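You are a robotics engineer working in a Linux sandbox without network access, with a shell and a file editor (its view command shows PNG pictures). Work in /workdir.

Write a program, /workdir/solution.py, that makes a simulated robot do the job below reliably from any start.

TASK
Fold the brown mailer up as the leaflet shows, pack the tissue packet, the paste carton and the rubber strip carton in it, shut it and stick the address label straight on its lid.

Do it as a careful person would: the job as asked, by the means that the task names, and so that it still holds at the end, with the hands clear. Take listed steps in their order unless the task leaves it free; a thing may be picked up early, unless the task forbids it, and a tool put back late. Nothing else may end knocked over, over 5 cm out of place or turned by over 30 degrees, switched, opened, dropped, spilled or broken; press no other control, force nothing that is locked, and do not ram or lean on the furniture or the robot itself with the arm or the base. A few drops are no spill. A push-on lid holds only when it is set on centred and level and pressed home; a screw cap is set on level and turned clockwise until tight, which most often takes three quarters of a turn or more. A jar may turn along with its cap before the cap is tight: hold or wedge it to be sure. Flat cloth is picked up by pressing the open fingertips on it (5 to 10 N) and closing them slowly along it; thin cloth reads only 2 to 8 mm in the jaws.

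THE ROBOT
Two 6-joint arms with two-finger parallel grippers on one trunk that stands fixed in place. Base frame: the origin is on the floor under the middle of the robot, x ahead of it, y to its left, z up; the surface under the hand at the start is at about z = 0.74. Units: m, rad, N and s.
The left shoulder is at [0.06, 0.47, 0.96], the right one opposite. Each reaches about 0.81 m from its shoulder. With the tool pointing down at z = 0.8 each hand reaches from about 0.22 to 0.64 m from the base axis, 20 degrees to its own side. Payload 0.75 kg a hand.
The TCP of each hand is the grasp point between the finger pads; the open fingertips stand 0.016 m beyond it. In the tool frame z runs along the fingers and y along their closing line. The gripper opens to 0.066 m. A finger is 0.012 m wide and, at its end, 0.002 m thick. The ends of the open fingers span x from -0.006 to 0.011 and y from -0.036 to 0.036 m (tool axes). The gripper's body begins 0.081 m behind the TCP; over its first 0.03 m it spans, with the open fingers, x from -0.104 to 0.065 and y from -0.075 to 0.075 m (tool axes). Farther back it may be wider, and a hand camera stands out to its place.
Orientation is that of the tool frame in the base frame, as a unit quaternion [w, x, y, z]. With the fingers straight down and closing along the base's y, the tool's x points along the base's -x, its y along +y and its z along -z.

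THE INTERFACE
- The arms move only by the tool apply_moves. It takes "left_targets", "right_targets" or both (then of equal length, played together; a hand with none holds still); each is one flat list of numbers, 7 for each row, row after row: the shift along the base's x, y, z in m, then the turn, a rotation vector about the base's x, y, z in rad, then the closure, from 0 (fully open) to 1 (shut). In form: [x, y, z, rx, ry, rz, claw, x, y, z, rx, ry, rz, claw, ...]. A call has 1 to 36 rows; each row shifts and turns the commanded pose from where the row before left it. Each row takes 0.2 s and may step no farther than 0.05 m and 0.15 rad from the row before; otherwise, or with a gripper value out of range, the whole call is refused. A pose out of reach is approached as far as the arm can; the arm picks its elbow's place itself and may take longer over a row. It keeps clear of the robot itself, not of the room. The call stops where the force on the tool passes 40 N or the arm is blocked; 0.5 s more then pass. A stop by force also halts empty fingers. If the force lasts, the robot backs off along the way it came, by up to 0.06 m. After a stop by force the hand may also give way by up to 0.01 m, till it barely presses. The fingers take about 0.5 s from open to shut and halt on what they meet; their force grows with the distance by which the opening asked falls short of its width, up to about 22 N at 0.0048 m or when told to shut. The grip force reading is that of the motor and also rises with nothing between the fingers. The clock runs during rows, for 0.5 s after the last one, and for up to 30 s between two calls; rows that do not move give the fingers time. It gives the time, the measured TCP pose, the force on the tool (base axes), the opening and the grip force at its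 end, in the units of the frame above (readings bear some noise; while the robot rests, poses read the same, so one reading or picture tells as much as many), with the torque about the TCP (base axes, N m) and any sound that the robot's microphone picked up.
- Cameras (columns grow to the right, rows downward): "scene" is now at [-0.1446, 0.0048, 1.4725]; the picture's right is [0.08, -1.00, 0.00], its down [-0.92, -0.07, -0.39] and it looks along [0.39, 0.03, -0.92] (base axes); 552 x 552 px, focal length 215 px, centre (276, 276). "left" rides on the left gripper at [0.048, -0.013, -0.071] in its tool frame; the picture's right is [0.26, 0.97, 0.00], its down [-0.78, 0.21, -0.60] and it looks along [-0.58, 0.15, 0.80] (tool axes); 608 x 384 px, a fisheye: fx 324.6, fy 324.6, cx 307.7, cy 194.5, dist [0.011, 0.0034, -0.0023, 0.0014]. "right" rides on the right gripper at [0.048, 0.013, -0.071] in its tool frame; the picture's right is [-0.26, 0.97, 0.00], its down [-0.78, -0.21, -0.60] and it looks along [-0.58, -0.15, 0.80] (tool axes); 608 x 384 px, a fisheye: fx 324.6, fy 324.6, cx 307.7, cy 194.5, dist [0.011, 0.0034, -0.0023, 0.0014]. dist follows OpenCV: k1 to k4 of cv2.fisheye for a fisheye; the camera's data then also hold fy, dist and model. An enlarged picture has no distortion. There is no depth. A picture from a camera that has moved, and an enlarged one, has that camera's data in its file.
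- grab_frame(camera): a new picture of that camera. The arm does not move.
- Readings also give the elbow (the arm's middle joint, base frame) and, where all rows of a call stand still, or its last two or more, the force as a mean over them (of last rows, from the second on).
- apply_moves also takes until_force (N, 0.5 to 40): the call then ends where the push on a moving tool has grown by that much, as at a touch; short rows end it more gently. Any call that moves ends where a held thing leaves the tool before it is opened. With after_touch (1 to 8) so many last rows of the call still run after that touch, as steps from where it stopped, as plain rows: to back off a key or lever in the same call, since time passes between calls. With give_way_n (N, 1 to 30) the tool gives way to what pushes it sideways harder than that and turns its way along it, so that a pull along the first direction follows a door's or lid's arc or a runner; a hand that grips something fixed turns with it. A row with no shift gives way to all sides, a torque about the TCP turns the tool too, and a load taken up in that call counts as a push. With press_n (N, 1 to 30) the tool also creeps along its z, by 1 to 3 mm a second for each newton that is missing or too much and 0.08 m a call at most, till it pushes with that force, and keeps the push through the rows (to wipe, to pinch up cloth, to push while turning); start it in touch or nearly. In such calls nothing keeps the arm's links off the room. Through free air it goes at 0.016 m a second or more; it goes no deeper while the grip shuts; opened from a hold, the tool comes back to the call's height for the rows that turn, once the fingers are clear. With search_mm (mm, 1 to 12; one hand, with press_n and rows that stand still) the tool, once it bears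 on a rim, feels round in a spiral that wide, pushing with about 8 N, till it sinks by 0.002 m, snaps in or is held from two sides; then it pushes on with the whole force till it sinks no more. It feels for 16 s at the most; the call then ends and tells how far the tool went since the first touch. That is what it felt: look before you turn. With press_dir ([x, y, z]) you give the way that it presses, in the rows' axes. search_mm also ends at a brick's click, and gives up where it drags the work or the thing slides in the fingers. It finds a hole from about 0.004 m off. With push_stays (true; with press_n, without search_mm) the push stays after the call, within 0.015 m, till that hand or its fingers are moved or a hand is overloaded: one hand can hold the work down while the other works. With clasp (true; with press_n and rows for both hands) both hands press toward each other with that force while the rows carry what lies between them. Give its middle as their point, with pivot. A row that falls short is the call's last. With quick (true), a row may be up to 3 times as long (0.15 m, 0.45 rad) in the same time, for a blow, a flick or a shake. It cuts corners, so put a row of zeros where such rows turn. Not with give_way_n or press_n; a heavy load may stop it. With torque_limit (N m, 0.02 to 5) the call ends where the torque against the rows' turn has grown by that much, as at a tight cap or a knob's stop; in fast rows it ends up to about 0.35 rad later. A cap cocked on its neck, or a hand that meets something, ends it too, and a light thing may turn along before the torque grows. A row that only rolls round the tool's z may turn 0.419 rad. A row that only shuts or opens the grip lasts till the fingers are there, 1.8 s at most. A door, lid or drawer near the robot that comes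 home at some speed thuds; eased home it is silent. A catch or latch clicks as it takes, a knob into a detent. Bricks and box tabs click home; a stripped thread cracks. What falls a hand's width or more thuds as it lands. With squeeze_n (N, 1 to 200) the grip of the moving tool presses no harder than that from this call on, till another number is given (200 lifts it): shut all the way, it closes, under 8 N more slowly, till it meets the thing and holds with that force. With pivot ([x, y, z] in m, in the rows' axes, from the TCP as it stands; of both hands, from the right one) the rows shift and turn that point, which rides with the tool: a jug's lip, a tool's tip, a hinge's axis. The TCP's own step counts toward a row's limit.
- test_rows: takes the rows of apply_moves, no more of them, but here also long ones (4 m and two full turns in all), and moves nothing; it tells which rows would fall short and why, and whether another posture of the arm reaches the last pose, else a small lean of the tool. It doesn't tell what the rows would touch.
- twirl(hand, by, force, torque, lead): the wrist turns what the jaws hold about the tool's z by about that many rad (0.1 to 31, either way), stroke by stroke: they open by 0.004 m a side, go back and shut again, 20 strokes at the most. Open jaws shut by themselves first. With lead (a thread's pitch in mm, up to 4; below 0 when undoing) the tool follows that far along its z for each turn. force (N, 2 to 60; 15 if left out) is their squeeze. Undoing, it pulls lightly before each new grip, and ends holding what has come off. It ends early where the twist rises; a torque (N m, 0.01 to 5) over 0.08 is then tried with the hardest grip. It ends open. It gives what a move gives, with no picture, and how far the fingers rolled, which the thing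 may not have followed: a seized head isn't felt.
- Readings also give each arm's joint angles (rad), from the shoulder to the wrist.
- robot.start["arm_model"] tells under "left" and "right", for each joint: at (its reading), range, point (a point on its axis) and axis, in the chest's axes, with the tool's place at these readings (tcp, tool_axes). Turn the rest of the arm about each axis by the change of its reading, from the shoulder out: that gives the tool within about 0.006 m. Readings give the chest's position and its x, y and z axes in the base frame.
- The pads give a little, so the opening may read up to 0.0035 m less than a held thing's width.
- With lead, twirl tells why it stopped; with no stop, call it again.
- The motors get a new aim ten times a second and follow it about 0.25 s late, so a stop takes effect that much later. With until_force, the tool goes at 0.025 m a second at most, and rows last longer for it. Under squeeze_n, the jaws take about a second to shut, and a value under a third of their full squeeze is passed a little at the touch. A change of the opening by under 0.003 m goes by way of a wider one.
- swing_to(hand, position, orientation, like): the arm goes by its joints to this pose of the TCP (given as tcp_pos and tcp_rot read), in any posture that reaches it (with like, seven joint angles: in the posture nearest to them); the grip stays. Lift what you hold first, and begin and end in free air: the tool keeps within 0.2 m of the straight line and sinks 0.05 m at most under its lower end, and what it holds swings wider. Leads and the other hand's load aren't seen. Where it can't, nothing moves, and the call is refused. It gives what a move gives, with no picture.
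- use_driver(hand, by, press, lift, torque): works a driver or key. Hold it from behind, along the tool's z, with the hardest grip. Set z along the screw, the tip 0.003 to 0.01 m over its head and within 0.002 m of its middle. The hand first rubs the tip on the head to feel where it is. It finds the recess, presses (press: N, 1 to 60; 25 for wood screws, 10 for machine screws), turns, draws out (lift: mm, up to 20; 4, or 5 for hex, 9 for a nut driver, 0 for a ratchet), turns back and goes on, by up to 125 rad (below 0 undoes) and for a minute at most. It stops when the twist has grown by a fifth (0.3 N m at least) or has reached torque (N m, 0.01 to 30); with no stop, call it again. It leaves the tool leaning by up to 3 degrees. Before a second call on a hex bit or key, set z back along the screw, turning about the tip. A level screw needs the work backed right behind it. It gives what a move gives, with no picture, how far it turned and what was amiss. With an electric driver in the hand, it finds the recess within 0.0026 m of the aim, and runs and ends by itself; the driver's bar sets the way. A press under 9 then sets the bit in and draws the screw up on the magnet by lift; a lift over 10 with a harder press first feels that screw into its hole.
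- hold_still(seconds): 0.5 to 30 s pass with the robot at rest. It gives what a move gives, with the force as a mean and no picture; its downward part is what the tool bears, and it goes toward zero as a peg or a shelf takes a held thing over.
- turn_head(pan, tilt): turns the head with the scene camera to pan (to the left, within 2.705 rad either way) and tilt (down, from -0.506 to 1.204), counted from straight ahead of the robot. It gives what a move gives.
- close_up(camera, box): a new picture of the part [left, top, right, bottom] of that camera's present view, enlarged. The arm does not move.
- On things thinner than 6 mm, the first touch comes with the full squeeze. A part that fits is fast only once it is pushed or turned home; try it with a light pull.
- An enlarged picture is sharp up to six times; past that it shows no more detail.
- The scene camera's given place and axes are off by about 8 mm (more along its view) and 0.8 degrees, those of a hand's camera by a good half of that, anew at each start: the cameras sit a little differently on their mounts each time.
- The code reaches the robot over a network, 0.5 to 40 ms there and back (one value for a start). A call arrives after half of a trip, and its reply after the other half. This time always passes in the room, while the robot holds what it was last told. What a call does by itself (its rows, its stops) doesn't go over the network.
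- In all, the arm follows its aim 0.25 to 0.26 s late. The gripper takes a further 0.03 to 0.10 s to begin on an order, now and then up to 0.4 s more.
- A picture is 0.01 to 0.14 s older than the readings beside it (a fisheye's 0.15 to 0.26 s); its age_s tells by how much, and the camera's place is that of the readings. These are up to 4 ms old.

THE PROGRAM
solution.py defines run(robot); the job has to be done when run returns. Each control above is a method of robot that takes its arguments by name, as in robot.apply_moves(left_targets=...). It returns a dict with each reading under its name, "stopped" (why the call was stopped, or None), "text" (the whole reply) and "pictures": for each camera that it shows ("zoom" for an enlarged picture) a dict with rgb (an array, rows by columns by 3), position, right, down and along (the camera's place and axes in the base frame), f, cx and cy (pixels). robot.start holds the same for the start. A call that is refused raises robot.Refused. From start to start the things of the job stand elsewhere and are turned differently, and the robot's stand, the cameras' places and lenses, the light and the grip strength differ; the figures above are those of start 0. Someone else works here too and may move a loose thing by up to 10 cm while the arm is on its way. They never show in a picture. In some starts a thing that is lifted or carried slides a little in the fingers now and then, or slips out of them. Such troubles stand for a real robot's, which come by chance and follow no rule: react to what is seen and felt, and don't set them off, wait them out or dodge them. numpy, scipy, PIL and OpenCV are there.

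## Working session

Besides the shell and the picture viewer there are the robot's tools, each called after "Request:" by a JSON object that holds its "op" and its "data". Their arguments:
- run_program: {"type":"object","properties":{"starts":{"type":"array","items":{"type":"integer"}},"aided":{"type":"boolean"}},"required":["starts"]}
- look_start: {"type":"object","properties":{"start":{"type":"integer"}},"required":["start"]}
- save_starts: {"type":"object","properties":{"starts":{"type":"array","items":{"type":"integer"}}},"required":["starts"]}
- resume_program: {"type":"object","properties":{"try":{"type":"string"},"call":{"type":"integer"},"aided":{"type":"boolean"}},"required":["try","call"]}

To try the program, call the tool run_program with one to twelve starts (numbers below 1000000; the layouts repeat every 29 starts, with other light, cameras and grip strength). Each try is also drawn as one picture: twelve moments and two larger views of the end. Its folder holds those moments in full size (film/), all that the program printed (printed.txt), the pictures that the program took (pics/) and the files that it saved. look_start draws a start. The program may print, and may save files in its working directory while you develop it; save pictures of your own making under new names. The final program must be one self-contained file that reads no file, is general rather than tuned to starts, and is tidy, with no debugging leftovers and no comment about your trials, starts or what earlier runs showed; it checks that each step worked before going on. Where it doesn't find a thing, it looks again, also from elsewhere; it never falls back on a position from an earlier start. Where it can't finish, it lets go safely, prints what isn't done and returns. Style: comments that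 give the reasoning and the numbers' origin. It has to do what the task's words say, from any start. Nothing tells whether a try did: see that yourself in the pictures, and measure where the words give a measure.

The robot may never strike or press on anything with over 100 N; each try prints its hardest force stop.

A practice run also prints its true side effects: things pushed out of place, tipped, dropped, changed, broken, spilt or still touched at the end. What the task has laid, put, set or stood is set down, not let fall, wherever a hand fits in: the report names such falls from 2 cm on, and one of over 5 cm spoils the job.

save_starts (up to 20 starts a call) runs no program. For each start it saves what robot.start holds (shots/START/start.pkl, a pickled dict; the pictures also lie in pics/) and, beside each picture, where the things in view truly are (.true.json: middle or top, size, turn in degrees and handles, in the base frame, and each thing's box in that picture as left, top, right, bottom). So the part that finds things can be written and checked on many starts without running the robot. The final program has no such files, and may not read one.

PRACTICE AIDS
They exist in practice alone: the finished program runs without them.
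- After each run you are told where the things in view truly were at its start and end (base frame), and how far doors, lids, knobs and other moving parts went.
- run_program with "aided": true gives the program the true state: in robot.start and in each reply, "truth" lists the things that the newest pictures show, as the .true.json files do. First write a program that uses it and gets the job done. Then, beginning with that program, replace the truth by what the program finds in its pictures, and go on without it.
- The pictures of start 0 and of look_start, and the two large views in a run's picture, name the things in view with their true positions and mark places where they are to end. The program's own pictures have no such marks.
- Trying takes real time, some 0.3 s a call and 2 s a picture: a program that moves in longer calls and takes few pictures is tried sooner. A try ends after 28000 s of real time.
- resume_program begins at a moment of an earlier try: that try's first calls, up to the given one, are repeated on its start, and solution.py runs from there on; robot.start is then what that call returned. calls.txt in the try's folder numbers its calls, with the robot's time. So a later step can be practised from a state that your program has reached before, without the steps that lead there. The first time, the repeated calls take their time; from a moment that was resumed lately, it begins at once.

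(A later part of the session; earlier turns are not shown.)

```bash
cd /workdir && cat src/b_vision.py src/c_mailer.py src/c_shapes.py src/c_view_mailer.py
```

```text
# ---------------------------------------------------------------- pictures

class View:
    """A picture with its camera's place and axes (columns: right, down, along)."""

    def __init__(self, data):
        self.rgb = np.asarray(data["rgb"])
        self.place = np.array(data["position"], float)
        self.axes = Rotation.from_matrix(np.array([data["right"], data["down"], data["along"]]).T).as_matrix()
        self.f = np.array([data["f"], data.get("fy", data["f"])])
        self.centre = np.array([data["cx"], data["cy"]]) - 0.5
        self.dist = data.get("dist")
        self.size = np.array(self.rgb.shape[1::-1])
        self.smooth = cv2.GaussianBlur(self.rgb.astype(np.float32), (0, 0), 0.7)

    def project(self, points, nudge=None):
        """Pixels of points; `nudge` shifts and turns the camera first."""
        place, axes = self.place, self.axes
        if nudge is not None:
            place, axes = place + nudge[:3], turn(nudge[3:6]) @ axes
        P = (points - place) @ axes
        if self.dist is None:
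            scale = 1 / np.maximum(P[..., 2], 1e-3)
        else:
            r = np.maximum(np.hypot(P[..., 0], P[..., 1]), 1e-9)
            angle = np.arctan2(r, P[..., 2])
            scale = angle * np.polyval([*self.dist[::-1], 1], angle**2) / r
        return P[..., :2] * scale[..., None] * self.f + self.centre

    def shift(self, nudge):
        self.place, self.axes = self.place + nudge[:3], turn(nudge[3:6]) @ self.axes

    def plan(self, frame, xs, ys, z):
        """The picture's colours on a level grid of a frame, and the grid's points."""
        points = frame(np.stack(np.meshgrid(xs, ys, [z], indexing="ij"), -1)[:, :, 0])
        at = self.project(points)
        return self.colours(at) * self.holds(at)[..., None], points

    def holds(self, pixels):
        return np.all((pixels > 1) & (pixels < self.size - 2), axis=-1)

    def colours(self, pixels):
        at = [pixels[..., 1], pixels[..., 0]]
        return np.stack([map_coordinates(self.smooth[..., c], at, order=1, mode="nearest") for c in range(3)], -1)

    def find_edges(self, points, along, inner, reach, strength):
        """Seek each model edge point up to `reach` pixels across its edge.

        `inner` holds points on the thing's side of the edge. strength(far in, in, out, far out)
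        rates a place by the colours beside it. Gives: found, pixel, outward normal.
        """
        at = self.project(points)
        tangent = self.project(points + along * 1e-4) - at
        normal = tangent[:, ::-1] * [1, -1] / np.maximum(np.linalg.norm(tangent, axis=1), 1e-9)[:, None]
        normal *= np.sign(np.sum((at - self.project(inner)) * normal, axis=1))[:, None]
        s = np.arange(-reach - 2.5, reach + 2.6, 0.5)
        line = at[:, None] + normal[:, None] * s[:, None]
        c = self.colours(line)
        score = strength(c[:, :-10], c[:, 4:-6], c[:, 6:-4], c[:, 10:]) * self.holds(line[:, 5:-5])
        k = np.clip(score.argmax(1), 1, score.shape[1] - 2)
        a, b, d = (score[np.arange(len(k)), k + j] for j in (-1, 0, 1))
        peak = s[5:-5][k] + 0.5 * np.clip(0.5 * (a - d) / np.minimum(a - 2 * b + d, -1e-6), -1, 1)
        return b > 6, at + normal * peak[:, None], normal


def cardness(c):
    """1 on card and wood, -1 on the grey-green mat, 0 on other things, from deep shade to glare."""
    r, g, b = np.moveaxis(c, -1, 0)
    return ((r > g - 2) & (r > 1.15 * b + 15)) * 1.0 - ((g > 1.12 * r + 3) & (r > 0.45 * g) & (b < g))


def card_on_mat(far_in, inside, outside, far_out):
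    return (inside[..., 0] - outside[..., 0]) * (cardness(far_in) > 0) * (cardness(far_out) < 0)


def dark_on_light(far_in, inside, outside, far_out):
    return (outside.max(-1) - inside.max(-1)) * (far_in.max(-1) < 0.6 * far_out.max(-1)) * (far_out.max(-1) > 90)


def robust_fit(residuals, spread, scale, start=None, pull=None):
    """Gauss-Newton with outliers damped beyond `scale` and a prior of this spread about `pull`.

    Gives the unknowns, the residuals, and the information matrix of the data alone.
    """
    spread = np.asarray(spread, float)
    x = np.zeros(len(spread)) if start is None else np.array(start, float)
    pull = np.zeros(len(spread)) if pull is None else pull
    for _ in range(4):
        r = residuals(x)
        J = np.column_stack([(residuals(x + d) - r) / 1e-6 for d in np.eye(len(x)) * 1e-6])
        JW = J.T / (1 + (r / scale) ** 2)
        x = x - np.linalg.solve(JW @ J + np.diag(spread**-2), JW @ r + (x - pull) / spread**2)
    return x, residuals(x), JW @ J


def fit_camera(view, points, along, inner, strength, reaches, spread):
    """Move the view's camera until the model's edges lie on the picture's.

    Gives the number of edge points that agree within a pixel, and the information matrix.
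    """
    moved = np.zeros(6)
    for reach in reaches:
        found, at, normal = view.find_edges(points, along, inner, reach, strength)
        if found.sum() < 12:
            return 0, None
        across = lambda x: np.sum((view.project(points[found], x) - at[found]) * normal[found], axis=1)
        x, r, information = robust_fit(across, spread, max(0.7, reach / 4), pull=-moved)
        view.shift(x)
        moved += x
    return int(np.sum(abs(r) < 1)), information


# ---------------------------------------------------------------- the flat blank

MAT_Z = 0.749
CARD = 2.6     # mm
# Left half of the blank's outline in mm from the floor panel's middle, measured in rectified
# pictures, in pieces that run with the card on their right. The last two are the slot's sides.
OUTLINE = [
    [(-102.9, 90), (-102, 108), (-87.3, 133.1), (-54.2, 133.1)],
    [(-48.8, 128), (-48.8, 151)],
    [(-44.8, 153), (-41.8, 213.7), (-10, 213.7)],
    [(10, 213.7), (41.8, 213.7), (44.8, 153)],
    [(48.8, 151), (48.8, 128)],
    [(54.2, 133.1), (87.3, 133.1), (102, 108), (102.9, 90)],
    [(110, 92), (115.5, 103), (122, 110.9), (131, 119.3), (147.2, 130.7), (173.2, 130.7), (190.3, 82)],
    [(197, 77.4), (226, 77.4)],
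    [(-11, 84.3), (11, 84.3)],
    [(11, 88.9), (-11, 88.9)]]


class Frame:
    """A frame that lies on the mat; its own coordinates are in mm, z up from the mat."""

    def __init__(self, x, y, yaw=0.0):
        self.origin, self.yaw, self.axes = np.array([x, y, MAT_Z]), yaw, Rz(yaw)

    def __call__(self, *xyz):
        local = np.asarray(xyz[0] if len(xyz) == 1 else xyz, float)
        return self.origin + local @ self.axes.T * MM

    def local(self, points):
        return (points - self.origin) @ self.axes / MM


def outline_edges(frame):
    """Points every 3 mm on the flat blank's upper edge, their tangents, and points just inside."""
    rows = []
    for piece in OUTLINE:
        for a, b in zip(np.array(piece), np.array(piece[1:])):
            length, t = np.linalg.norm(b - a), unit(b - a)
            for s in np.linspace(2.5, length - 2.5, max(1, int((length - 4) / 3))):
                p = a + t * s
                rows.append([[*p, CARD], [*(p + t), CARD], [p[0] + t[1], p[1] - t[0], CARD]])
    rows = frame(np.concatenate([rows, np.array(rows) * [1, -1, 1]]))
    return rows[:, 0], (rows[:, 1] - rows[:, 0]) / MM, rows[:, 2]


def outline_match(view, frame, margin, nudges):
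    """For each nudge of the camera, how much card lies inside the outline and mat outside it."""
    points, _, inner = (v[::3] for v in outline_edges(frame))
    kind = cardness(view.smooth)
    scores = []
    for nudge in nudges:
        total = 0
        for sign in (1, -1):
            at = view.project(points + (inner - points) * margin * sign, nudge)
            at = at[view.holds(at)].round().astype(int)
            total += sign * kind[at[:, 1], at[:, 0]].sum()
        scores.append(total)
    return np.array(scores)


def finger_edges(gap):
    """Points on the outlines of both fingers as their camera sees them, in tool axes.

    The tip's corners and the edges' slopes were triangulated from pictures at several openings.
    """
    rows = []
    for s in (1, -1):
        y = gap / 2
        for start, way, lengths in (((8.4 * MM, y, 16 * MM), (-1, 0, 0), np.linspace(1.5, 8.3, 8)),
                                    ((-1.4 * MM, y, 16 * MM), (-0.356, 0.098, -1), np.linspace(2, 35, 16)),
                                    ((8.4 * MM, y + 2 * MM, 16 * MM), (0.203, 0.429, -1), np.linspace(2, 30, 16))):
            for length in lengths * MM:
                rows.append(np.array([start + np.array(way) * length, unit(way), (2 * MM, y + 4 * MM, -5 * MM)]) * [1, s, 1])
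    return tuple(np.array(rows).transpose(1, 0, 2))


# ---------------------------------------------------------------- the mailer's panels

def mailer_panels():
    """name: (parent, a point on its crease, the crease's axis, outline), all on the flat blank in mm."""
    across = lambda x0, x1, y: [(x0, -y), (x1, -y), (x1, y), (x0, y)]
    panels = {
        "floor": (None, None, None, across(-47.5, 47.5, 93)),
        "front": ("floor", (-47.5, 0), (0, 1), across(-104.6, -47.5, 90)),
        "back": ("floor", (47.5, 0), (0, -1), across(47.5, 105.6, 90)),
        "lid": ("back", (105.6, 0), (0, -1), across(105.6, 197, 82)),
        "tuck": ("lid", (197, 0), (0, -1), [(197, -77.4), (228, -77.4), (243, -70), (250, -55), (250, 55), (243, 70),
                                            (228, 77.4), (197, 77.4)])}
    ear = [(50.5, 90), (102.9, 90), (102, 108), (87.3, 133.1), (54.2, 133.1)]
    wing = [(108, 82), (190.3, 82), (173.2, 130.7), (147.2, 130.7), (131, 119.3), (122, 110.9), (115.5, 103), (110, 92)]
    for name, s in (("left", 1), ("right", -1)):
        for part, parent, y, outline in (
                ("front ear", "front", 90, [(-x, y) for x, y in ear]), ("back ear", "back", 90, ear), ("wing", "lid", 82, wing),
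                ("outer", "floor", 93, [(-48.8, 93), (48.8, 93), (48.8, 151), (-48.8, 151)]),
                ("top", name + " outer", 151, [(-47, 151), (47, 151), (47, 158), (-47, 158)]),
                ("inner", name + " top", 158, [(-44.8, 158), (44.8, 158), (41.8, 213.7), (-41.8, 213.7)])):
            panels[f"{name} {part}"] = parent, (0, y * s), (s, 0), [(x, y * s) for x, y in outline]
    return panels


PANELS = mailer_panels()


def folded(panel, angles):
    """Rotation and shift (mm) that carry a panel from the flat blank to where these angles (degrees) put it."""
    parent, on_crease, axis, _ = PANELS[panel]
    if parent is None:
        return np.eye(3), np.zeros(3)
    R, t = folded(parent, angles)
    p, bend = np.r_[on_crease, CARD / 2], turn(np.r_[axis, 0] * rad(angles.get(panel, 0)))
    return R @ bend, t + R @ (p - bend @ p)


def on_panel(panel, angles, points):
    R, t = folded(panel, angles)
    return np.asarray(points, float) @ R.T + t


# ---------------------------------------------------------------- the other things (mm)

GOODS = {"tissue packet": (120, 30, 16), "paste carton": (84, 26, 18), "rubber strip carton": (52, 40, 16)}
LABEL = (45, 76)
LABEL_Z = 75  # on its feeder


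def footprint(name, frame):
    """Points along the outline of one of the goods."""
    along = np.linspace(-0.5, 0.5, 9)
    return frame(np.array([p for a in along for b in (-0.5, 0.5) for p in ([a, b, 0], [b, a, 0])]) * GOODS[name])


def apart(name, frame, points):
    """How far (mm) points lie outside a thing's outline."""
    return (abs(frame.local(points)) - np.array(GOODS[name]) / 2)[:, :2].max(1)


# ---------------------------------------------------------------- fitting shapes to pictures

def half_planes(outline):
    """Rows (a, b, c) such that a x + b y + c is the distance outside each side of a convex outline."""
    a = np.array(outline, float)
    edge = np.roll(a, -1, 0) - a
    normal = edge[:, ::-1] * [1, -1] / np.linalg.norm(edge, axis=1)[:, None]
    normal *= np.sign(np.sum((a - a.mean(0)) * normal, axis=1))[:, None]
    return np.c_[normal, -np.sum(a * normal, axis=1)]


class Shape:
    """Convex slabs (outline, bottom, top; mm) with points along their edges. Poses are axes and origins, one for each slab."""

    def __init__(self, slabs, spacing):
        rows = []
        for k, (outline, *faces) in enumerate(slabs):
            corners = np.array(outline, float)
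            for a, b, side in zip(corners, np.roll(corners, -1, 0), half_planes(outline)):
                n = int(np.linalg.norm(b - a) / spacing) + 1
                rows += [[k, *(a + (b - a) * (j + 0.5) / n), z, *((b - a) / n), 0, *side, up, *corners.mean(0), np.mean(faces)]
                         for j in range(n) for z, up in zip(faces, (-1, 1))]
        slab, self.points, self.steps, self.sides, up, self.middles = np.split(np.array(rows), [1, 4, 7, 10, 11], axis=1)
        self.slab, self.up = slab[:, 0].astype(int), up[:, 0]
        self.bounds = np.array([np.resize(half_planes(s[0]), (8, 3)) for s in slabs])
        self.level = np.array([np.mean(s[1:]) for s in slabs])

    def placed(self, poses, chosen, local):
        axes, origins = poses
        return np.einsum("nij,nj->ni", axes[self.slab[chosen]], local[chosen]) * MM + origins[self.slab[chosen]]

    def seen(self, poses, eye):
        """The points on the slabs' outlines as seen from `eye` that no other slab hides."""
        axes, origins = poses
        eyes = np.einsum("kji,kj->ki", axes, eye - origins) / MM
        own = eyes[self.slab]
        chosen = np.flatnonzero((np.sum(own[:, :2] * self.sides[:, :2], axis=1) + self.sides[:, 2] > 0)
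                                != ((own[:, 2] - self.points[:, 2]) * self.up > 0))
        local = (self.placed(poses, chosen, self.points) - origins[:, None]) @ axes / MM
        ray = eyes[:, None] - local
        part = (self.level[:, None] - local[..., 2]) / ray[..., 2]
        slab, point = np.nonzero((part > 0.002) & (part < 1) & (np.arange(len(axes))[:, None] != self.slab[chosen]))
        crossing = local[slab, point, :2] + ray[slab, point, :2] * part[slab, point, None]
        within = (np.einsum("nij,nj->ni", self.bounds[slab, :, :2], crossing) + self.bounds[slab, :, 2]).max(1) < 0
        return np.delete(chosen, point[within])


class Outlines:
    """A picture's evidence, as rough log-odds, for a thing's outline at each pixel and in each of 16 directions."""

    def __init__(self, view, hands=False):
        self.view, kind = view, cardness(view.smooth)
        gx, gy = (cv2.Sobel(np.log(view.smooth + 15), -1, *d) / 8 for d in ((1, 0), (0, 1)))
        xx, xy, yy = (cv2.GaussianBlur(p.mean(-1), (0, 0), 0.6) for p in (gx * gx, gx * gy, gy * gy))
        mat = cv2.GaussianBlur(np.float32(kind < 0), (0, 0), 0.7)
        # Nothing can be told under a hand: a broad dark patch that is neither card nor mat.
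        hand = cv2.morphologyEx(np.uint8((kind == 0) & (view.smooth.max(-1) < 95)), cv2.MORPH_OPEN, np.ones((5, 5)))
        known = np.pad(1 - hands * cv2.dilate(hand, np.ones((9, 9)))[1:-1, 1:-1], 1)
        fine = []
        for a in np.arange(16) * np.pi / 8:
            c, s = np.cos(a), np.sin(a)
            across, along = (np.sqrt(abs(xx * u * u + 2 * xy * u * v + yy * v * v)) for u, v in ((c, s), (-s, c)))
            outside, inside = (cv2.warpAffine(mat, np.array([[1, 0, -d * c], [0, 1, -d * s]]), mat.shape[::-1]) for d in (1.5, -1.5))
            contrast = np.maximum(across - 0.7 * along, 0)
            fine.append((contrast / (contrast + 0.04) * 1.5 - 0.45 + outside - 1.5 * inside) * known)
        self.fine = np.float32(fine)
        self.coarse = np.array([cv2.dilate(f, np.ones((5, 5))) - 0.2 * known for f in self.fine]) * 0.7 + self.fine * 0.3

    def marks(self, shape, poses, chosen):
        """Pixels of the chosen points, their outward normals, the number of that direction, and their lengths."""
        at, ahead, middle = (self.view.project(shape.placed(poses, chosen, p)) for p in (shape.points, shape.points + shape.steps, shape.middles))
        length = np.linalg.norm(ahead - at, axis=1)
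        normal = (ahead - at)[:, ::-1] * [1, -1] / np.maximum(length, 1e-9)[:, None]
        normal *= np.where(np.sum((at - middle) * normal, axis=1) < 0, -1, 1)[:, None]
        return at, normal, np.round(np.arctan2(normal[:, 1], normal[:, 0]) * 8 / np.pi).astype(int) % 16, length

    def lookup(self, table, way, at):
        x, y = np.moveaxis(np.clip(at + 0.5, 0, self.view.size - 1).astype(int), -1, 0)
        return table[way, y, x]

    def rate(self, shape, poses, weights=None, table=None):
        """Summed evidence along the outline that these poses would show, and that outline's length (pixels)."""
        chosen = shape.seen(poses, self.view.place)
        at, _, way, length = self.marks(shape, poses, chosen)
        length = length if weights is None else length * weights[chosen]
        return self.lookup(self.coarse if table is None else table, way, at) @ length, length.sum()

    def slide(self, shape, poses_at, frame, reach, swing, weights=None):
        """The frame within `reach` mm and `swing` degrees of the given one where the shape fits best."""
        step = 3.3 * np.linalg.norm(frame.origin - self.view.place) / self.view.f[0] / MM
        steps = lambda most, step: np.arange(-(most // step), most // step + 1) * step
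        shifts = np.stack(np.meshgrid(steps(reach, step), steps(reach, step), [0]), -1).reshape(-1, 3) * MM
        best = -np.inf, frame
        for yaw in frame.yaw + steps(rad(swing), 1.5 * step / np.linalg.norm(shape.points, axis=1).max()):
            poses = poses_at(Frame(*frame.origin[:2], yaw))
            chosen = shape.seen(poses, self.view.place)[::2]
            _, _, way, length = self.marks(shape, poses, chosen)
            at = self.view.project(shape.placed(poses, chosen, shape.points) + shifts[:, None])
            scores = self.lookup(self.coarse, way, at) @ (length if weights is None else length * weights[chosen])
            if scores.max() > best[0]:
                best = scores.max(), Frame(*(frame.origin + shifts[scores.argmax()])[:2], yaw)
        return best[1]

    def refine(self, shape, poses_of, x, spread, weights=None, reaches=(4, 2.5, 1.5)):
        """Least squares on the unknowns x, against the best evidence within `reaches` pixels across each edge."""
        start = np.array(x, float)
        for reach in reaches:
            chosen = shape.seen(poses_of(x), self.view.place)
            at, normal, way, length = self.marks(shape, poses_of(x), chosen)
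            s = np.arange(-reach, reach + 0.1, 0.25)
            line = at[:, None] + normal[:, None] * s[:, None]
            found = map_coordinates(self.fine, [way[:, None] + 0 * s, line[..., 1], line[..., 0]], order=1) - 0.2 * (s / reach) ** 2
            at = line[np.arange(len(at)), found.argmax(1)]
            trust = np.sqrt(np.clip(found.max(1), 0, 1) * length / 8 * (1 if weights is None else weights[chosen]))
            across = lambda x: np.sum((self.view.project(shape.placed(poses_of(x), chosen, shape.points)) - at) * normal, axis=1) * trust
            x = robust_fit(across, spread, max(0.7, reach / 3), x, start)[0]
        return x

    def locate(self, shape, frame, reach, swing, z=0, tilt=0):
        """A single slab's frame near the given one, and the mean evidence along its outline. A tilt (rad) is fitted too."""
        poses = lambda at, tilt=tilt: ((at.axes @ Rx(tilt))[None], at(0, 0, z)[None])
        frame = self.slide(shape, poses, frame, reach, swing)
        x = self.refine(shape, lambda x: poses(Frame(*x[:3]), x[3]), [*frame.origin[:2], frame.yaw, tilt], [0.01, 0.01, 0.2, 0.2 if tilt else 1e-4])
        evidence, length = self.rate(shape, poses(Frame(*x[:3]), x[3]), table=self.fine)
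        return Frame(*x[:3]), evidence / length


def block(size, spacing=3):
    x, y, height = size
    return Shape([(np.array([(-x, -y), (x, -y), (x, y), (-x, y)]) / 2, 0, height)], spacing)


CREASES = list(PANELS)[1:]
MAILER = Shape([(panel[3], 0, CARD) for panel in PANELS.values()], 7)


def mailer_poses(box, angles):
    axes, origins = map(np.array, zip(*(folded(name, angles) for name in PANELS)))
    return box.axes @ axes, box(origins)


def crease_of_points():
    """For each of the mailer's edge points the number of the crease that it lies on, or -1 on a cut edge."""
    names, crease = list(PANELS), np.full(len(MAILER.points), -1)
    for k, name in enumerate(CREASES):
        parent, on_crease, axis, outline = PANELS[name]
        along, span = MAILER.points[:, :2] @ axis, np.array(outline) @ axis
        crease[np.isin(MAILER.slab, [names.index(name), names.index(parent)]) & (along > span.min()) & (along < span.max())
               & (abs((MAILER.points[:, :2] - on_crease) @ axis[::-1]) < 0.5)] = k
    return crease


CREASE_OF = crease_of_points()


def edge_weights(angles):
    """A crease shows only as far as it is folded, and it is counted from both its panels."""
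    return np.array([min(abs(angles.get(name, 0)) / 60, 1) * 0.6 for name in CREASES] + [1])[CREASE_OF]


def fit_mailer(outlines, box, expected, reach, swing):
    """The mailer's frame and angles that best explain a picture, and the mean evidence along its outline."""
    expected = {name: expected.get(name, 0) for name in CREASES}
    angles, levers = dict(expected), {"back": 200, "lid": 145, "outer": 120, "top": 62}

    def merit(trial):
        # A panel stays at its expected angle unless some 50 pixels of outline speak against that.
        surprise = sum(1 - 1 / (1 + ((trial[name] - expected[name]) / 25) ** 2) for name in CREASES)
        return outlines.rate(MAILER, mailer_poses(box, trial), edge_weights(trial))[0] - 40 * surprise

    for first in (True, False):
        box = outlines.slide(MAILER, lambda frame: mailer_poses(frame, angles), box, reach, swing, edge_weights(angles))
        for name in CREASES:
            side, part = name.split()[0], name.split()[-1]
            # Steps that move the panel's far end by 3.5 mm; a side flap's three creases are first tried together.
            trials = [{name: a} for a in np.arange(-16 if part in ("ear", "wing") else -2, 124, 200 / levers.get(part, 52))]
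            if first and part == "outer":
                trials += [{name: a, side + " top": b, side + " inner": c} for a in range(0, 97, 4) for b in (0, 40, 85) for c in (0, 30, 60, 90)]
            angles = max([angles] + [{**angles, **trial} for trial in trials], key=merit)
        x = outlines.refine(MAILER, lambda x: mailer_poses(Frame(*x[:3]), dict(zip(CREASES, x[3:]))), [*box.origin[:2], box.yaw, *angles.values()],
                            [0.01, 0.01, 0.1] + [3] * len(CREASES), edge_weights(angles))
        box, angles, reach, swing = Frame(*x[:3]), dict(zip(CREASES, x[3:])), 9, 3
    evidence, length = outlines.rate(MAILER, mailer_poses(box, angles), edge_weights(angles), outlines.fine)
    return box, angles, evidence / length
```

```bash
cd /workdir && cat src/d_space.py src/e_calib.py src/e_watch.py
```

```text
# ---------------------------------------------------------------- free moves

def hand_balls(side, gap):
    """Balls (x, y, z, radius in tool axes) that cover fingers, rail, wrist and both cameras."""
    balls = [(x, s * (gap / MM / 2 + y), z, r) for s in (1, -1) for x, y, z, r in (
        (3.5, 1, 12, 5), (2.5, 4, 2, 8), (1, 8, -14, 13), (0, 13, -34, 19), (0, 16, -58, 23))]
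    balls += [(-2, y, -86, 20) for y in range(-60, 61, 20)] + [(0, 0, z, 34) for z in (-145, -175, -205)]
    balls += [(-14, 0, -112, 32), (-52, 0, -122, 22), (-88, 0, -117, 33), (52, -13 * side, -82, 14), (32, -13 * side, -86, 10)]
    return np.array(balls) * MM


def arm_balls(side, q, balls):
    tcp, R, _, at = forward(side, q)
    forearm = np.linspace(at[3], at[2], 7)[1:]
    return np.r_[tcp + balls[:, :3] @ R.T, forearm], np.r_[balls[:, 3], [0.036] * 6]


class Room:
    """What a hand must keep clear of, as convex slabs: axes, origin, outline and half thickness."""

    def __init__(self, slabs, balls):
        self.balls = balls
        self.axes, self.origin, self.half = (np.array([s[k] for s in slabs]) for k in (0, 1, 3))
        self.sides = np.array([np.resize(half_planes(s[2]), (8, 3)) for s in slabs])

    def clearance(self, centres, radii):
        local = (centres - self.origin[:, None]) @ self.axes / MM
        beside = (local[..., :2] @ self.sides[..., :2].transpose(0, 2, 1) + self.sides[:, None, :, 2]).max(-1)
        apart = np.hypot(np.maximum(beside, 0), np.maximum(abs(local[..., 2]) - self.half[:, None], 0)) * MM
        other = np.linalg.norm(centres - self.balls[0][:, None], axis=-1) - self.balls[1][:, None]
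        return (np.minimum(apart.min(0), other.min(0)) - radii).min()


class Mover(Rig):
    """Moves through free air that go round the mailer, the feeder, the leaflet and the other arm."""

    def __init__(self, robot):
        super().__init__(robot)
        self.blank = None      # where the blank lay at first
        self.box = None        # where the mailer's floor is now
        self.leaflet = None    # frame at the leaflet's foot
        self.angles = {}       # how far each crease is folded, in degrees
        self.goods = {}        # frames of the goods that lie outside the mailer
        self.label = None      # frame under the label while it is on its feeder
        self.carried = None

    def other(self, arm):
        return self.left if arm is self.right else self.right

    def room(self, arm):
        B, slabs = self.box, []
        for name, (_, _, _, outline) in PANELS.items():
            R, t = folded(name, self.angles)
            slabs.append((B.axes @ R, B(R @ [0, 0, CARD / 2] + t), outline, CARD / 2))
        # Blocks (frame, x, y, top): the bench, the feeder behind its label, the goods.
        feeder = self.label or Frame(*self.blank(70, -320, 0)[:2])
        blocks = [(self.blank, (-900, 900), (-900, 900), 0), (feeder, (-22, 115), (-52, 52), 80)]
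        blocks += [(at, *(np.outer(GOODS[name][:2], [-0.5, 0.5])), 20) for name, at in self.goods.items() if name != self.carried]
        for frame, (x0, x1), (y0, y1), top in blocks:
            slabs.append((frame.axes, frame(0, 0, top - 200), [(x0, y0), (x1, y0), (x1, y1), (x0, y1)], 200))
        # The leaflet leans back from its foot by a quarter of its height.
        foot = self.leaflet or Frame(*self.blank(275, 0, 0)[:2])
        slabs.append((foot.axes @ Ry(rad(-76)), foot(50, 0, 0), [(-20, -330), (300, -330), (300, 330), (-20, 330)], 48))
        slabs.append((np.eye(3), np.array([0, 0, PLATFORM_Z - 0.11]), [(-300, -900), (172, -900), (172, 900), (-300, 900)], 100))
        other = self.other(arm)
        return Room(slabs, arm_balls(other.side, other.q + other.offset, hand_balls(other.side, other.gap)))

    def leeway(self, arm, tip, axes, gap):
        """How far the arm stays from everything in this pose."""
        q = arm.joints(tip, axes)
        return -1 if q is None else self.room(arm).clearance(*arm_balls(arm.side, q + arm.offset, hand_balls(arm.side, gap)))

    def pick(self, arm, choices, poses):
        """The first of the choices whose poses(choice) suit the arm and leave the hand's body clear, or else the best."""
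        room, body, best = self.room(arm), hand_balls(arm.side, 0)[10:], (-np.inf, None)
        for choice in choices:
            rating = 0.35
            for tip, axes, *_ in poses(choice):
                rating = min(rating, arm.ease(tip, axes))
                if rating > 0:
                    # The balls stand some 4 mm proud of the hand.
                    rating = min(rating, 0.3 + 25 * room.clearance(*arm_balls(arm.side, arm.joints(tip, axes) + arm.offset, body)))
            if rating >= 0.35:
                return choice
            if rating > best[0]:
                best = rating, choice
        return best[1]

    def route(self, arm, start, end, balls):
        """Corners (joint angles) of a clear way: straight if it can be, else by one or two places drawn at random."""
        room = self.room(arm)
        clearance = lambda q: room.clearance(*arm_balls(arm.side, q + arm.offset, balls))
        length = lambda a, b: np.linalg.norm((a - b) * [0.55, 0.5, 0.4, 0.15, 0.22, 0.12])
        ends = [(q, clearance(q) - 0.002) for q in (start, end)]

        def clear(a, b):
            n = int(length(a, b) / 0.008) + 2
            for k in np.argsort(np.arange(n) * 0.618 % 1)[::-1]:
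                q = a + (b - a) * k / (n - 1)
                # 15 mm covers the corners that the arm cuts; less will do close to a tight start or end.
                if clearance(q) < min(0.015, *(c + 0.2 * length(q, e) for e, c in ends)):
                    return False
            return True

        if clear(start, end):
            return [start, end]
        random, trees = np.random.default_rng(0), ([[start]], [[end]])
        for k in range(600):
            near, far = trees[k % 2], trees[1 - k % 2]
            branch = near[random.integers(len(near)) if k > 60 else 0]
            tcp, R = forward(arm.side, branch[-1])[:2]
            step = random.normal(size=3) * 0.05 + (EZ * random.random() - R[:, 2] * random.random()) * 0.1
            q = inverse(arm.side, tcp + step, R, branch[-1])
            if q is None:
                continue
            q[3:] += (far[0][0] - q)[3:] * random.random() ** 3
            if np.any(q < JOINT_LOW) or np.any(q > JOINT_HIGH) or q[4] < 0.35 or not clear(branch[-1], q):
                continue
            near.append(branch + [q])
            for other in sorted(far, key=lambda b: length(b[-1], q) + 0.05 * len(b))[:3]:
                if clear(q, other[-1]):
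                    way = near[-1] + other[::-1]
                    return way[::-1] if k % 2 else way
        raise Failed(f"no clear way for the {arm.name} hand")

    def travel(self, arm, tip, axes, gap=None, carries=()):
        """A path to this pose that touches nothing on the way; `carries` are more balls in tool axes."""
        gap = arm.gap if gap is None else gap
        end = arm.joints(tip, axes)
        if end is None:
            raise Failed(f"the {arm.name} hand can't reach {np.round(tip, 3)}")
        way = self.route(arm, arm.goal_q, end, np.array([*hand_balls(arm.side, max(gap, arm.gap)), *carries]))
        path = Path(arm)
        for a, b in zip(way, way[1:]):
            poses = [forward(arm.side, q + arm.offset)[:2] for q in np.linspace(a, b, 41)]
            cost = np.cumsum([0] + [max(np.linalg.norm(p[0] - o[0]) / 0.032, np.linalg.norm(rotvec(p[1] @ o[1].T)) / 0.125,
                                        abs(b - a).max() / 40 / 0.2) for o, p in zip(poses, poses[1:])])
            for k in np.interp(np.linspace(0, cost[-1], int(cost[-1]) + 2)[1:], cost, np.linspace(0, 1, 41)):
                tcp, R = forward(arm.side, a + (b - a) * k + arm.offset)[:2]
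                path.to(tcp + R @ TIP, R, gap, push=0, steps=1)
            path.wait(1)
        return path

    def park(self, *arms):
        """Hands up and out to their own sides, where they hide nothing from the head."""
        for arm in arms or self.arms:
            tip = np.array([0.27, 0.43 * arm.side, 0.97])
            if np.linalg.norm(arm.goal - tip) > 0.01:
                self.play(self.travel(arm, tip, Rx(rad(-15 * arm.side)) @ DOWN), free=True)


# ---------------------------------------------------------------- calibration

def nominal_mount(side):
    """The hand camera's given place and axes in the tool frame."""
    axes = [[0.2562 * side, 0.9666, 0], [-0.776, 0.2054 * side, -0.5964], [-0.5765, 0.1531 * side, 0.8027]]
    return np.array([48.2, -12.75 * side, -71.4]) * MM, Rotation.from_matrix(np.array(axes).T).as_matrix()


def camera_pose(arm, q):
    tcp, R = forward(arm.side, q)[:2]
    return tcp + R @ arm.mount[0], R @ arm.mount[1]


class Cell(Mover):
    """The robot with its cameras and joints calibrated against the blank."""

    def __init__(self, robot):
        super().__init__(robot)
        self.head = None       # the scene camera's calibrated place and axes
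        self.head_view = None

    def hand_view(self, arm, box=None):
        view = self.picture(arm.name)
        view.place, view.axes = camera_pose(arm, arm.q + arm.offset)
        return view

    def scene_view(self, points):
        """An enlarged picture from the head that takes in these points."""
        at = self.head_view.project(np.asarray(points))
        half = np.clip(np.ptp(at, axis=0).max() / 2 + 2, 46, 275)     # 46: sixfold, the sharpest
        middle = np.clip((at.min(0) + at.max(0)) / 2, half, self.head_view.size - half)
        view = self.picture("scene", [*(middle - half), *(middle + half)])
        if self.head is not None:
            view.place, view.axes = self.head
        return view

    def aside(self, *arms):
        """Hands up and out to their own sides, where they hide nothing from the head."""
        paths = []
        for arm in arms or self.arms:
            path = Path(arm)
            path.by(EZ * max(0.0, 0.9 - arm.goal[2]))
            paths.append(path.to([0.27, 0.43 * arm.side, 0.97], Rx(rad(-15 * arm.side)) @ DOWN, speed=0.16))
        self.play(*paths, free=True)

    def find_blank(self):
        """The blank's place as the uncalibrated head camera has it."""
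        self.take(self.robot.turn_head(pan=0.0, tilt=0.95))
        self.head_view = self.picture("scene")
        frame = Frame(0.33, 0)
        for reach_x, reach_y, step, margin in ((0.2, 0.25, 0.008, 8), (0.012, 0.012, 0.002, 3)):
            view = self.scene_view([frame(-110 - reach_x / MM, 220 + reach_y / MM, 0),
                                    frame(255 + reach_x / MM, -220 - reach_y / MM, 0),
                                    frame(-110 - reach_x / MM, -220 - reach_y / MM, 0)])
            shifts = np.array([[x, y, 0, 0, 0, 0] for x in np.arange(-reach_x, reach_x, step)
                               for y in np.arange(-reach_y, reach_y, step)])
            best = shifts[outline_match(view, frame, margin, shifts).argmax()]
            frame = Frame(*(frame.origin - best[:3])[:2])
        place, axes = view.place, view.axes
        agree, _ = fit_camera(view, *outline_edges(frame), card_on_mat, (16, 10, 6, 3, 2),
                              [0.03, 0.03, 0.008, 0.015, 0.015, 0.2])
        if agree < 90:
            raise Failed("the flat mailer wasn't found")
        # Carry the fitted blank back into the frame of the camera's given pose.
        back = axes @ view.axes.T
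        origin = place + back @ (frame.origin - view.place)
        self.blank = self.box = Frame(origin[0], origin[1], np.arctan2(back[1, 0], back[0, 0]))

    def calibrate_mount(self, arm):
        """Find the hand camera's place on the hand from the outline of its open fingers."""
        view = self.picture(arm.name)
        view.place, view.axes = nominal_mount(arm.side)
        agree, _ = fit_camera(view, *finger_edges(arm.width), dark_on_light, (45, 35, 25, 15, 8, 4, 3),
                              [0.015] * 3 + [0.012] * 3)
        if agree >= 55:
            arm.mount = view.place, view.axes
        return agree >= 55

    def sight_blank(self, arm, first):
        """Joint readings, the hand camera's pose as the blank's outline gives it, and its certainty."""
        view = self.hand_view(arm)
        if first:
            # The wrist's roll may be read 6 degrees off: search before fitting.
            tcp, R = forward(arm.side, arm.q + arm.offset)[:2]
            nudges = np.array([[*(tcp + turn(R[:, 2] * a) @ (view.place - tcp) - view.place + [x, y, 0]), *(R[:, 2] * a)]
                               for a in np.arange(-0.16, 0.17, 0.04) for x in np.arange(-0.035, 0.036, 0.007)
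                               for y in np.arange(-0.035, 0.036, 0.007)])
            view.shift(nudges[outline_match(view, self.blank, 6, nudges).argmax()])
        agree, information = fit_camera(view, *outline_edges(self.blank), card_on_mat, (24, 16, 10, 6, 3, 3),
                                        [0.03] * 3 + [0.1] * 3)
        return (arm.q.copy(), view.place, view.axes, information) if agree >= 70 else None

    def solve_offsets(self, sights):
        """Joint offsets of both arms and the blank's true place that best explain the sights."""
        blank, terms = self.blank, []
        for k, arm in enumerate(self.arms):
            for q, place, axes, information in sights[arm.name]:
                # The picture's own doubt (0.4 px), and some 1.5 to 3 mrad of play in each joint.
                _, _, ax, at = forward(arm.side, q)
                J = np.r_[np.cross(ax, place - at).T, ax.T] * [0.001, 0.001, 0.001, 0.003, 0.003, 0.003]
                doubt = 0.16 * np.linalg.inv(information + np.eye(6)) + J @ J.T
                terms.append((k, arm, q, place, axes, np.linalg.cholesky(np.linalg.inv(doubt)).T))

        def misfit(x):
            out = []
            for k, arm, q, place, axes, weight in terms:
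                p, R = camera_pose(arm, q + x[6 * k:6 * k + 6])
                seen = blank.origin + [x[12], x[13], 0] + Rz(x[14]) @ (place - blank.origin)
                out.append(weight @ np.r_[seen - p, rotvec(Rz(x[14]) @ axes @ R.T)])
            return np.concatenate(out)

        x, r, _ = robust_fit(misfit, [0.01, 0.02, 0.02, 0.04, 0.04, 0.08] * 2 + [0.015, 0.015, 0.02], 3)
        return x, r

    def calibrate(self):
        """Look at the blank from working postures, and learn the arms' and cameras' errors from it."""
        self.aside()
        self.find_blank()
        sights = {arm.name: [] for arm in self.arms}
        # Tip (x, y, z in mm, y to the hand's own side), lean outward, lean forward, roll (degrees).
        postures = [(10, 130, 130, 25, 0, 0), (30, 115, 80, 30, 10, 30), (20, 110, 70, 45, 0, -30),
                    (10, 120, 60, 30, -20, 70), (40, 110, 60, 35, 15, -75), (110, 110, 70, 35, -20, 0),
                    (-10, 125, 60, 15, 10, 10), (80, 120, 80, 50, -10, 45)]
        for x, y, z, out, ahead, roll in postures:
            paths = []
            for arm in self.arms:
                tip = self.blank(x, y * arm.side, z)
                poses = [(tip + [further, 0, higher], leaning(arm.side, out + more, -ahead, roll))
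                         for higher in (0, 0.04) for further in (0, 0.03, 0.06) for more in (0, 10, -10, 20)]
                poses = [pose for pose in poses if self.leeway(arm, *pose, OPENING) > 0.012]
                tip, axes = arm.choose(poses, lambda pose: [pose]) if poses else (tip, None)
                if poses and arm.ease(tip, axes) > 0.2:
                    paths.append(self.travel(arm, tip, axes, OPENING))
            self.play(*paths, free=True)
            for arm in self.arms:
                if arm.mount is None and not self.calibrate_mount(arm):
                    continue
                sight = self.sight_blank(arm, first=not sights[arm.name])
                if sight:
                    sights[arm.name].append(sight)
            if any(sights.values()):
                found, misfit = self.solve_offsets(sights)
                for k, arm in enumerate(self.arms):
                    arm.offset = found[6 * k:6 * k + 6]
                    arm.let_be()
        if min(len(s) for s in sights.values()) < 4:
            raise Failed("the hand cameras couldn't be calibrated on the mailer")
        self.sights, self.misfit = sights, misfit
        self.blank = self.box = Frame(*(self.blank.origin[:2] + found[12:14]), self.blank.yaw + found[14])
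        self.park()
        self.calibrate_head()

    def calibrate_head(self):
        view = self.scene_view(self.blank([[-110, 220, 0], [-110, -220, 0], [255, 0, 0]]))
        shifts = np.array([[x, y, 0, 0, 0, 0] for x in np.arange(-0.04, 0.04, 0.003) for y in np.arange(-0.04, 0.04, 0.003)])
        view.shift(shifts[outline_match(view, self.blank, 4, shifts).argmax()])
        agree, _ = fit_camera(view, *outline_edges(self.blank), card_on_mat, (16, 10, 6, 3, 2), [0.04] * 3 + [0.06] * 3)
        if agree < 90:
            raise Failed("the head camera couldn't be calibrated on the mailer")
        self.head = self.head_view.place, self.head_view.axes = view.place, view.axes


# ---------------------------------------------------------------- finding things

# How much a colour is like the one that only that thing bears: yellow, a deep green, red.
# Card, wood and mat reach 0.35 at most; the things' own colours give 0.5 and more.
KEY_COLOUR = {"tissue packet": lambda r, g, b: (g - b - 2 * np.maximum(0.85 * r - g, 0)) / (g + 20),
              "paste carton": lambda r, g, b: (g - r - 3 * np.maximum(b - 0.9 * g, 0)) / (g + 20),
              "rubber strip carton": lambda r, g, b: (r - g) / (r + 20)}


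def whiteness(c):
    """Blue is what tells white from card, wood and mat; it is bright in none of them."""
    return np.minimum(c[..., 0], c[..., 2]) - np.maximum(c[..., 0] - c[..., 2] - 25, 0)


def peak(values, points, size):
    """The highest mean over a square of `size` samples, and a frame at its middle."""
    means = cv2.blur(values, (size, size), borderType=cv2.BORDER_CONSTANT)
    return means.max(), Frame(*points[np.unravel_index(means.argmax(), means.shape)][:2])


class Watcher(Cell):

    def view_of(self, frame, half, z=0):
        return self.scene_view(frame([[half, half, z], [half, -half, z], [-half, half, z], [-half, -half, z]]))

    def look(self, *arms):
        """Draw these hands back (both if none is named) and find the mailer's place and folds; farther afield if need be."""
        self.park(*arms)
        box = self.box
        corners = np.concatenate([on_panel(name, self.angles, np.c_[panel[3], np.zeros(len(panel[3]))]) for name, panel in PANELS.items()])
        for reach, swing in ((24, 12), (125, 35), (24, 12)):
            view = self.scene_view(box(np.concatenate([corners + [reach * i, reach * j, 0] for i in (1, -1) for j in (1, -1)])))
            found, angles, evidence = fit_mailer(Outlines(view, hands=True), box, self.angles, reach, swing)
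            if reach > 100:
                box = found
            elif evidence > 0.5:
                self.box, self.angles = found, angles
                return
        raise Failed("the mailer can't be made out")

    def find_leaflet(self):
        """The leaflet's foot is where the table behind the mat first turns white."""
        xs, ys = np.arange(262, 420, 2), np.arange(-200, 201, 20)
        colours, points = self.view_of(Frame(*self.blank(330, 0, 0)[:2]), 240).plan(self.blank, xs, ys, -9)
        white = whiteness(colours)
        white = white > (np.percentile(white, 90) + np.median(white[:3])) / 2
        foot = xs[white.argmax(0)][white.any(0)]
        if len(foot) > 8:
            slope, at = theilslopes(foot, ys[white.any(0)])[:2]
            self.leaflet = Frame(*self.blank(at, 0, 0)[:2], self.blank.yaw - np.arctan(slope))

    def find_goods(self):
        """Find each of the goods by its colour; those that aren't in the mailer are measured in a closer view."""
        board = self.blank([[x, y, 0] for x in (-140, 280) for y in (-200, 480)])
        colours, points = self.scene_view(board).plan(self.blank, np.arange(-140, 265, 2), np.arange(-200, 481, 2), 16)
        self.goods = {}
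        for name, size in GOODS.items():
            strength, near = peak(KEY_COLOUR[name](*np.moveaxis(colours, -1, 0)), points, 5)
            if strength < 0.38:
                raise Failed(f"the {name} is nowhere to be seen")
            if self.angles.get("front", 0) < 60 or np.any(abs(self.box.local(near.origin)[:2]) > [47, 85]):
                self.goods[name] = Outlines(self.view_of(near, 100)).locate(block(size), near, size[0] * 0.45, 90)[0]

    def spot(self, name):
        """Measure a thing from the hand that is about to take it, which cancels that arm's errors."""
        at, evidence = Outlines(self.hand_view(self.left)).locate(block(GOODS[name]), self.goods[name], 14, 9)
        if evidence < 0.6:
            raise Blocked(f"the {name} isn't where it was")
        self.goods[name] = at

    def find_white(self, view, frame, reach, z):
        span = np.arange(-reach, reach, 2)
        colours, points = view.plan(frame, span, span, z)
        near = peak(whiteness(colours), points, 20)[1]
        return Outlines(view).locate(block((*LABEL, 0.2)), Frame(*near.origin[:2], frame.yaw), 26, 45, z)

    def find_label(self):
        """The label on its feeder, which stands to the right of where the blank lay."""
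        around = Frame(*self.blank(70, -320, 0)[:2], self.blank.yaw)
        self.label, evidence = self.find_white(self.view_of(around, 150, LABEL_Z), around, 120, LABEL_Z)
        if evidence < 0.5:
            raise Failed("there is no label on the feeder")

    def spot_label(self):
        at, evidence = Outlines(self.hand_view(self.right)).locate(block((*LABEL, 0.2)), self.label, 14, 9, LABEL_Z)
        if evidence < 0.4:
            raise Blocked("the label isn't where it was")
        self.label = at
```

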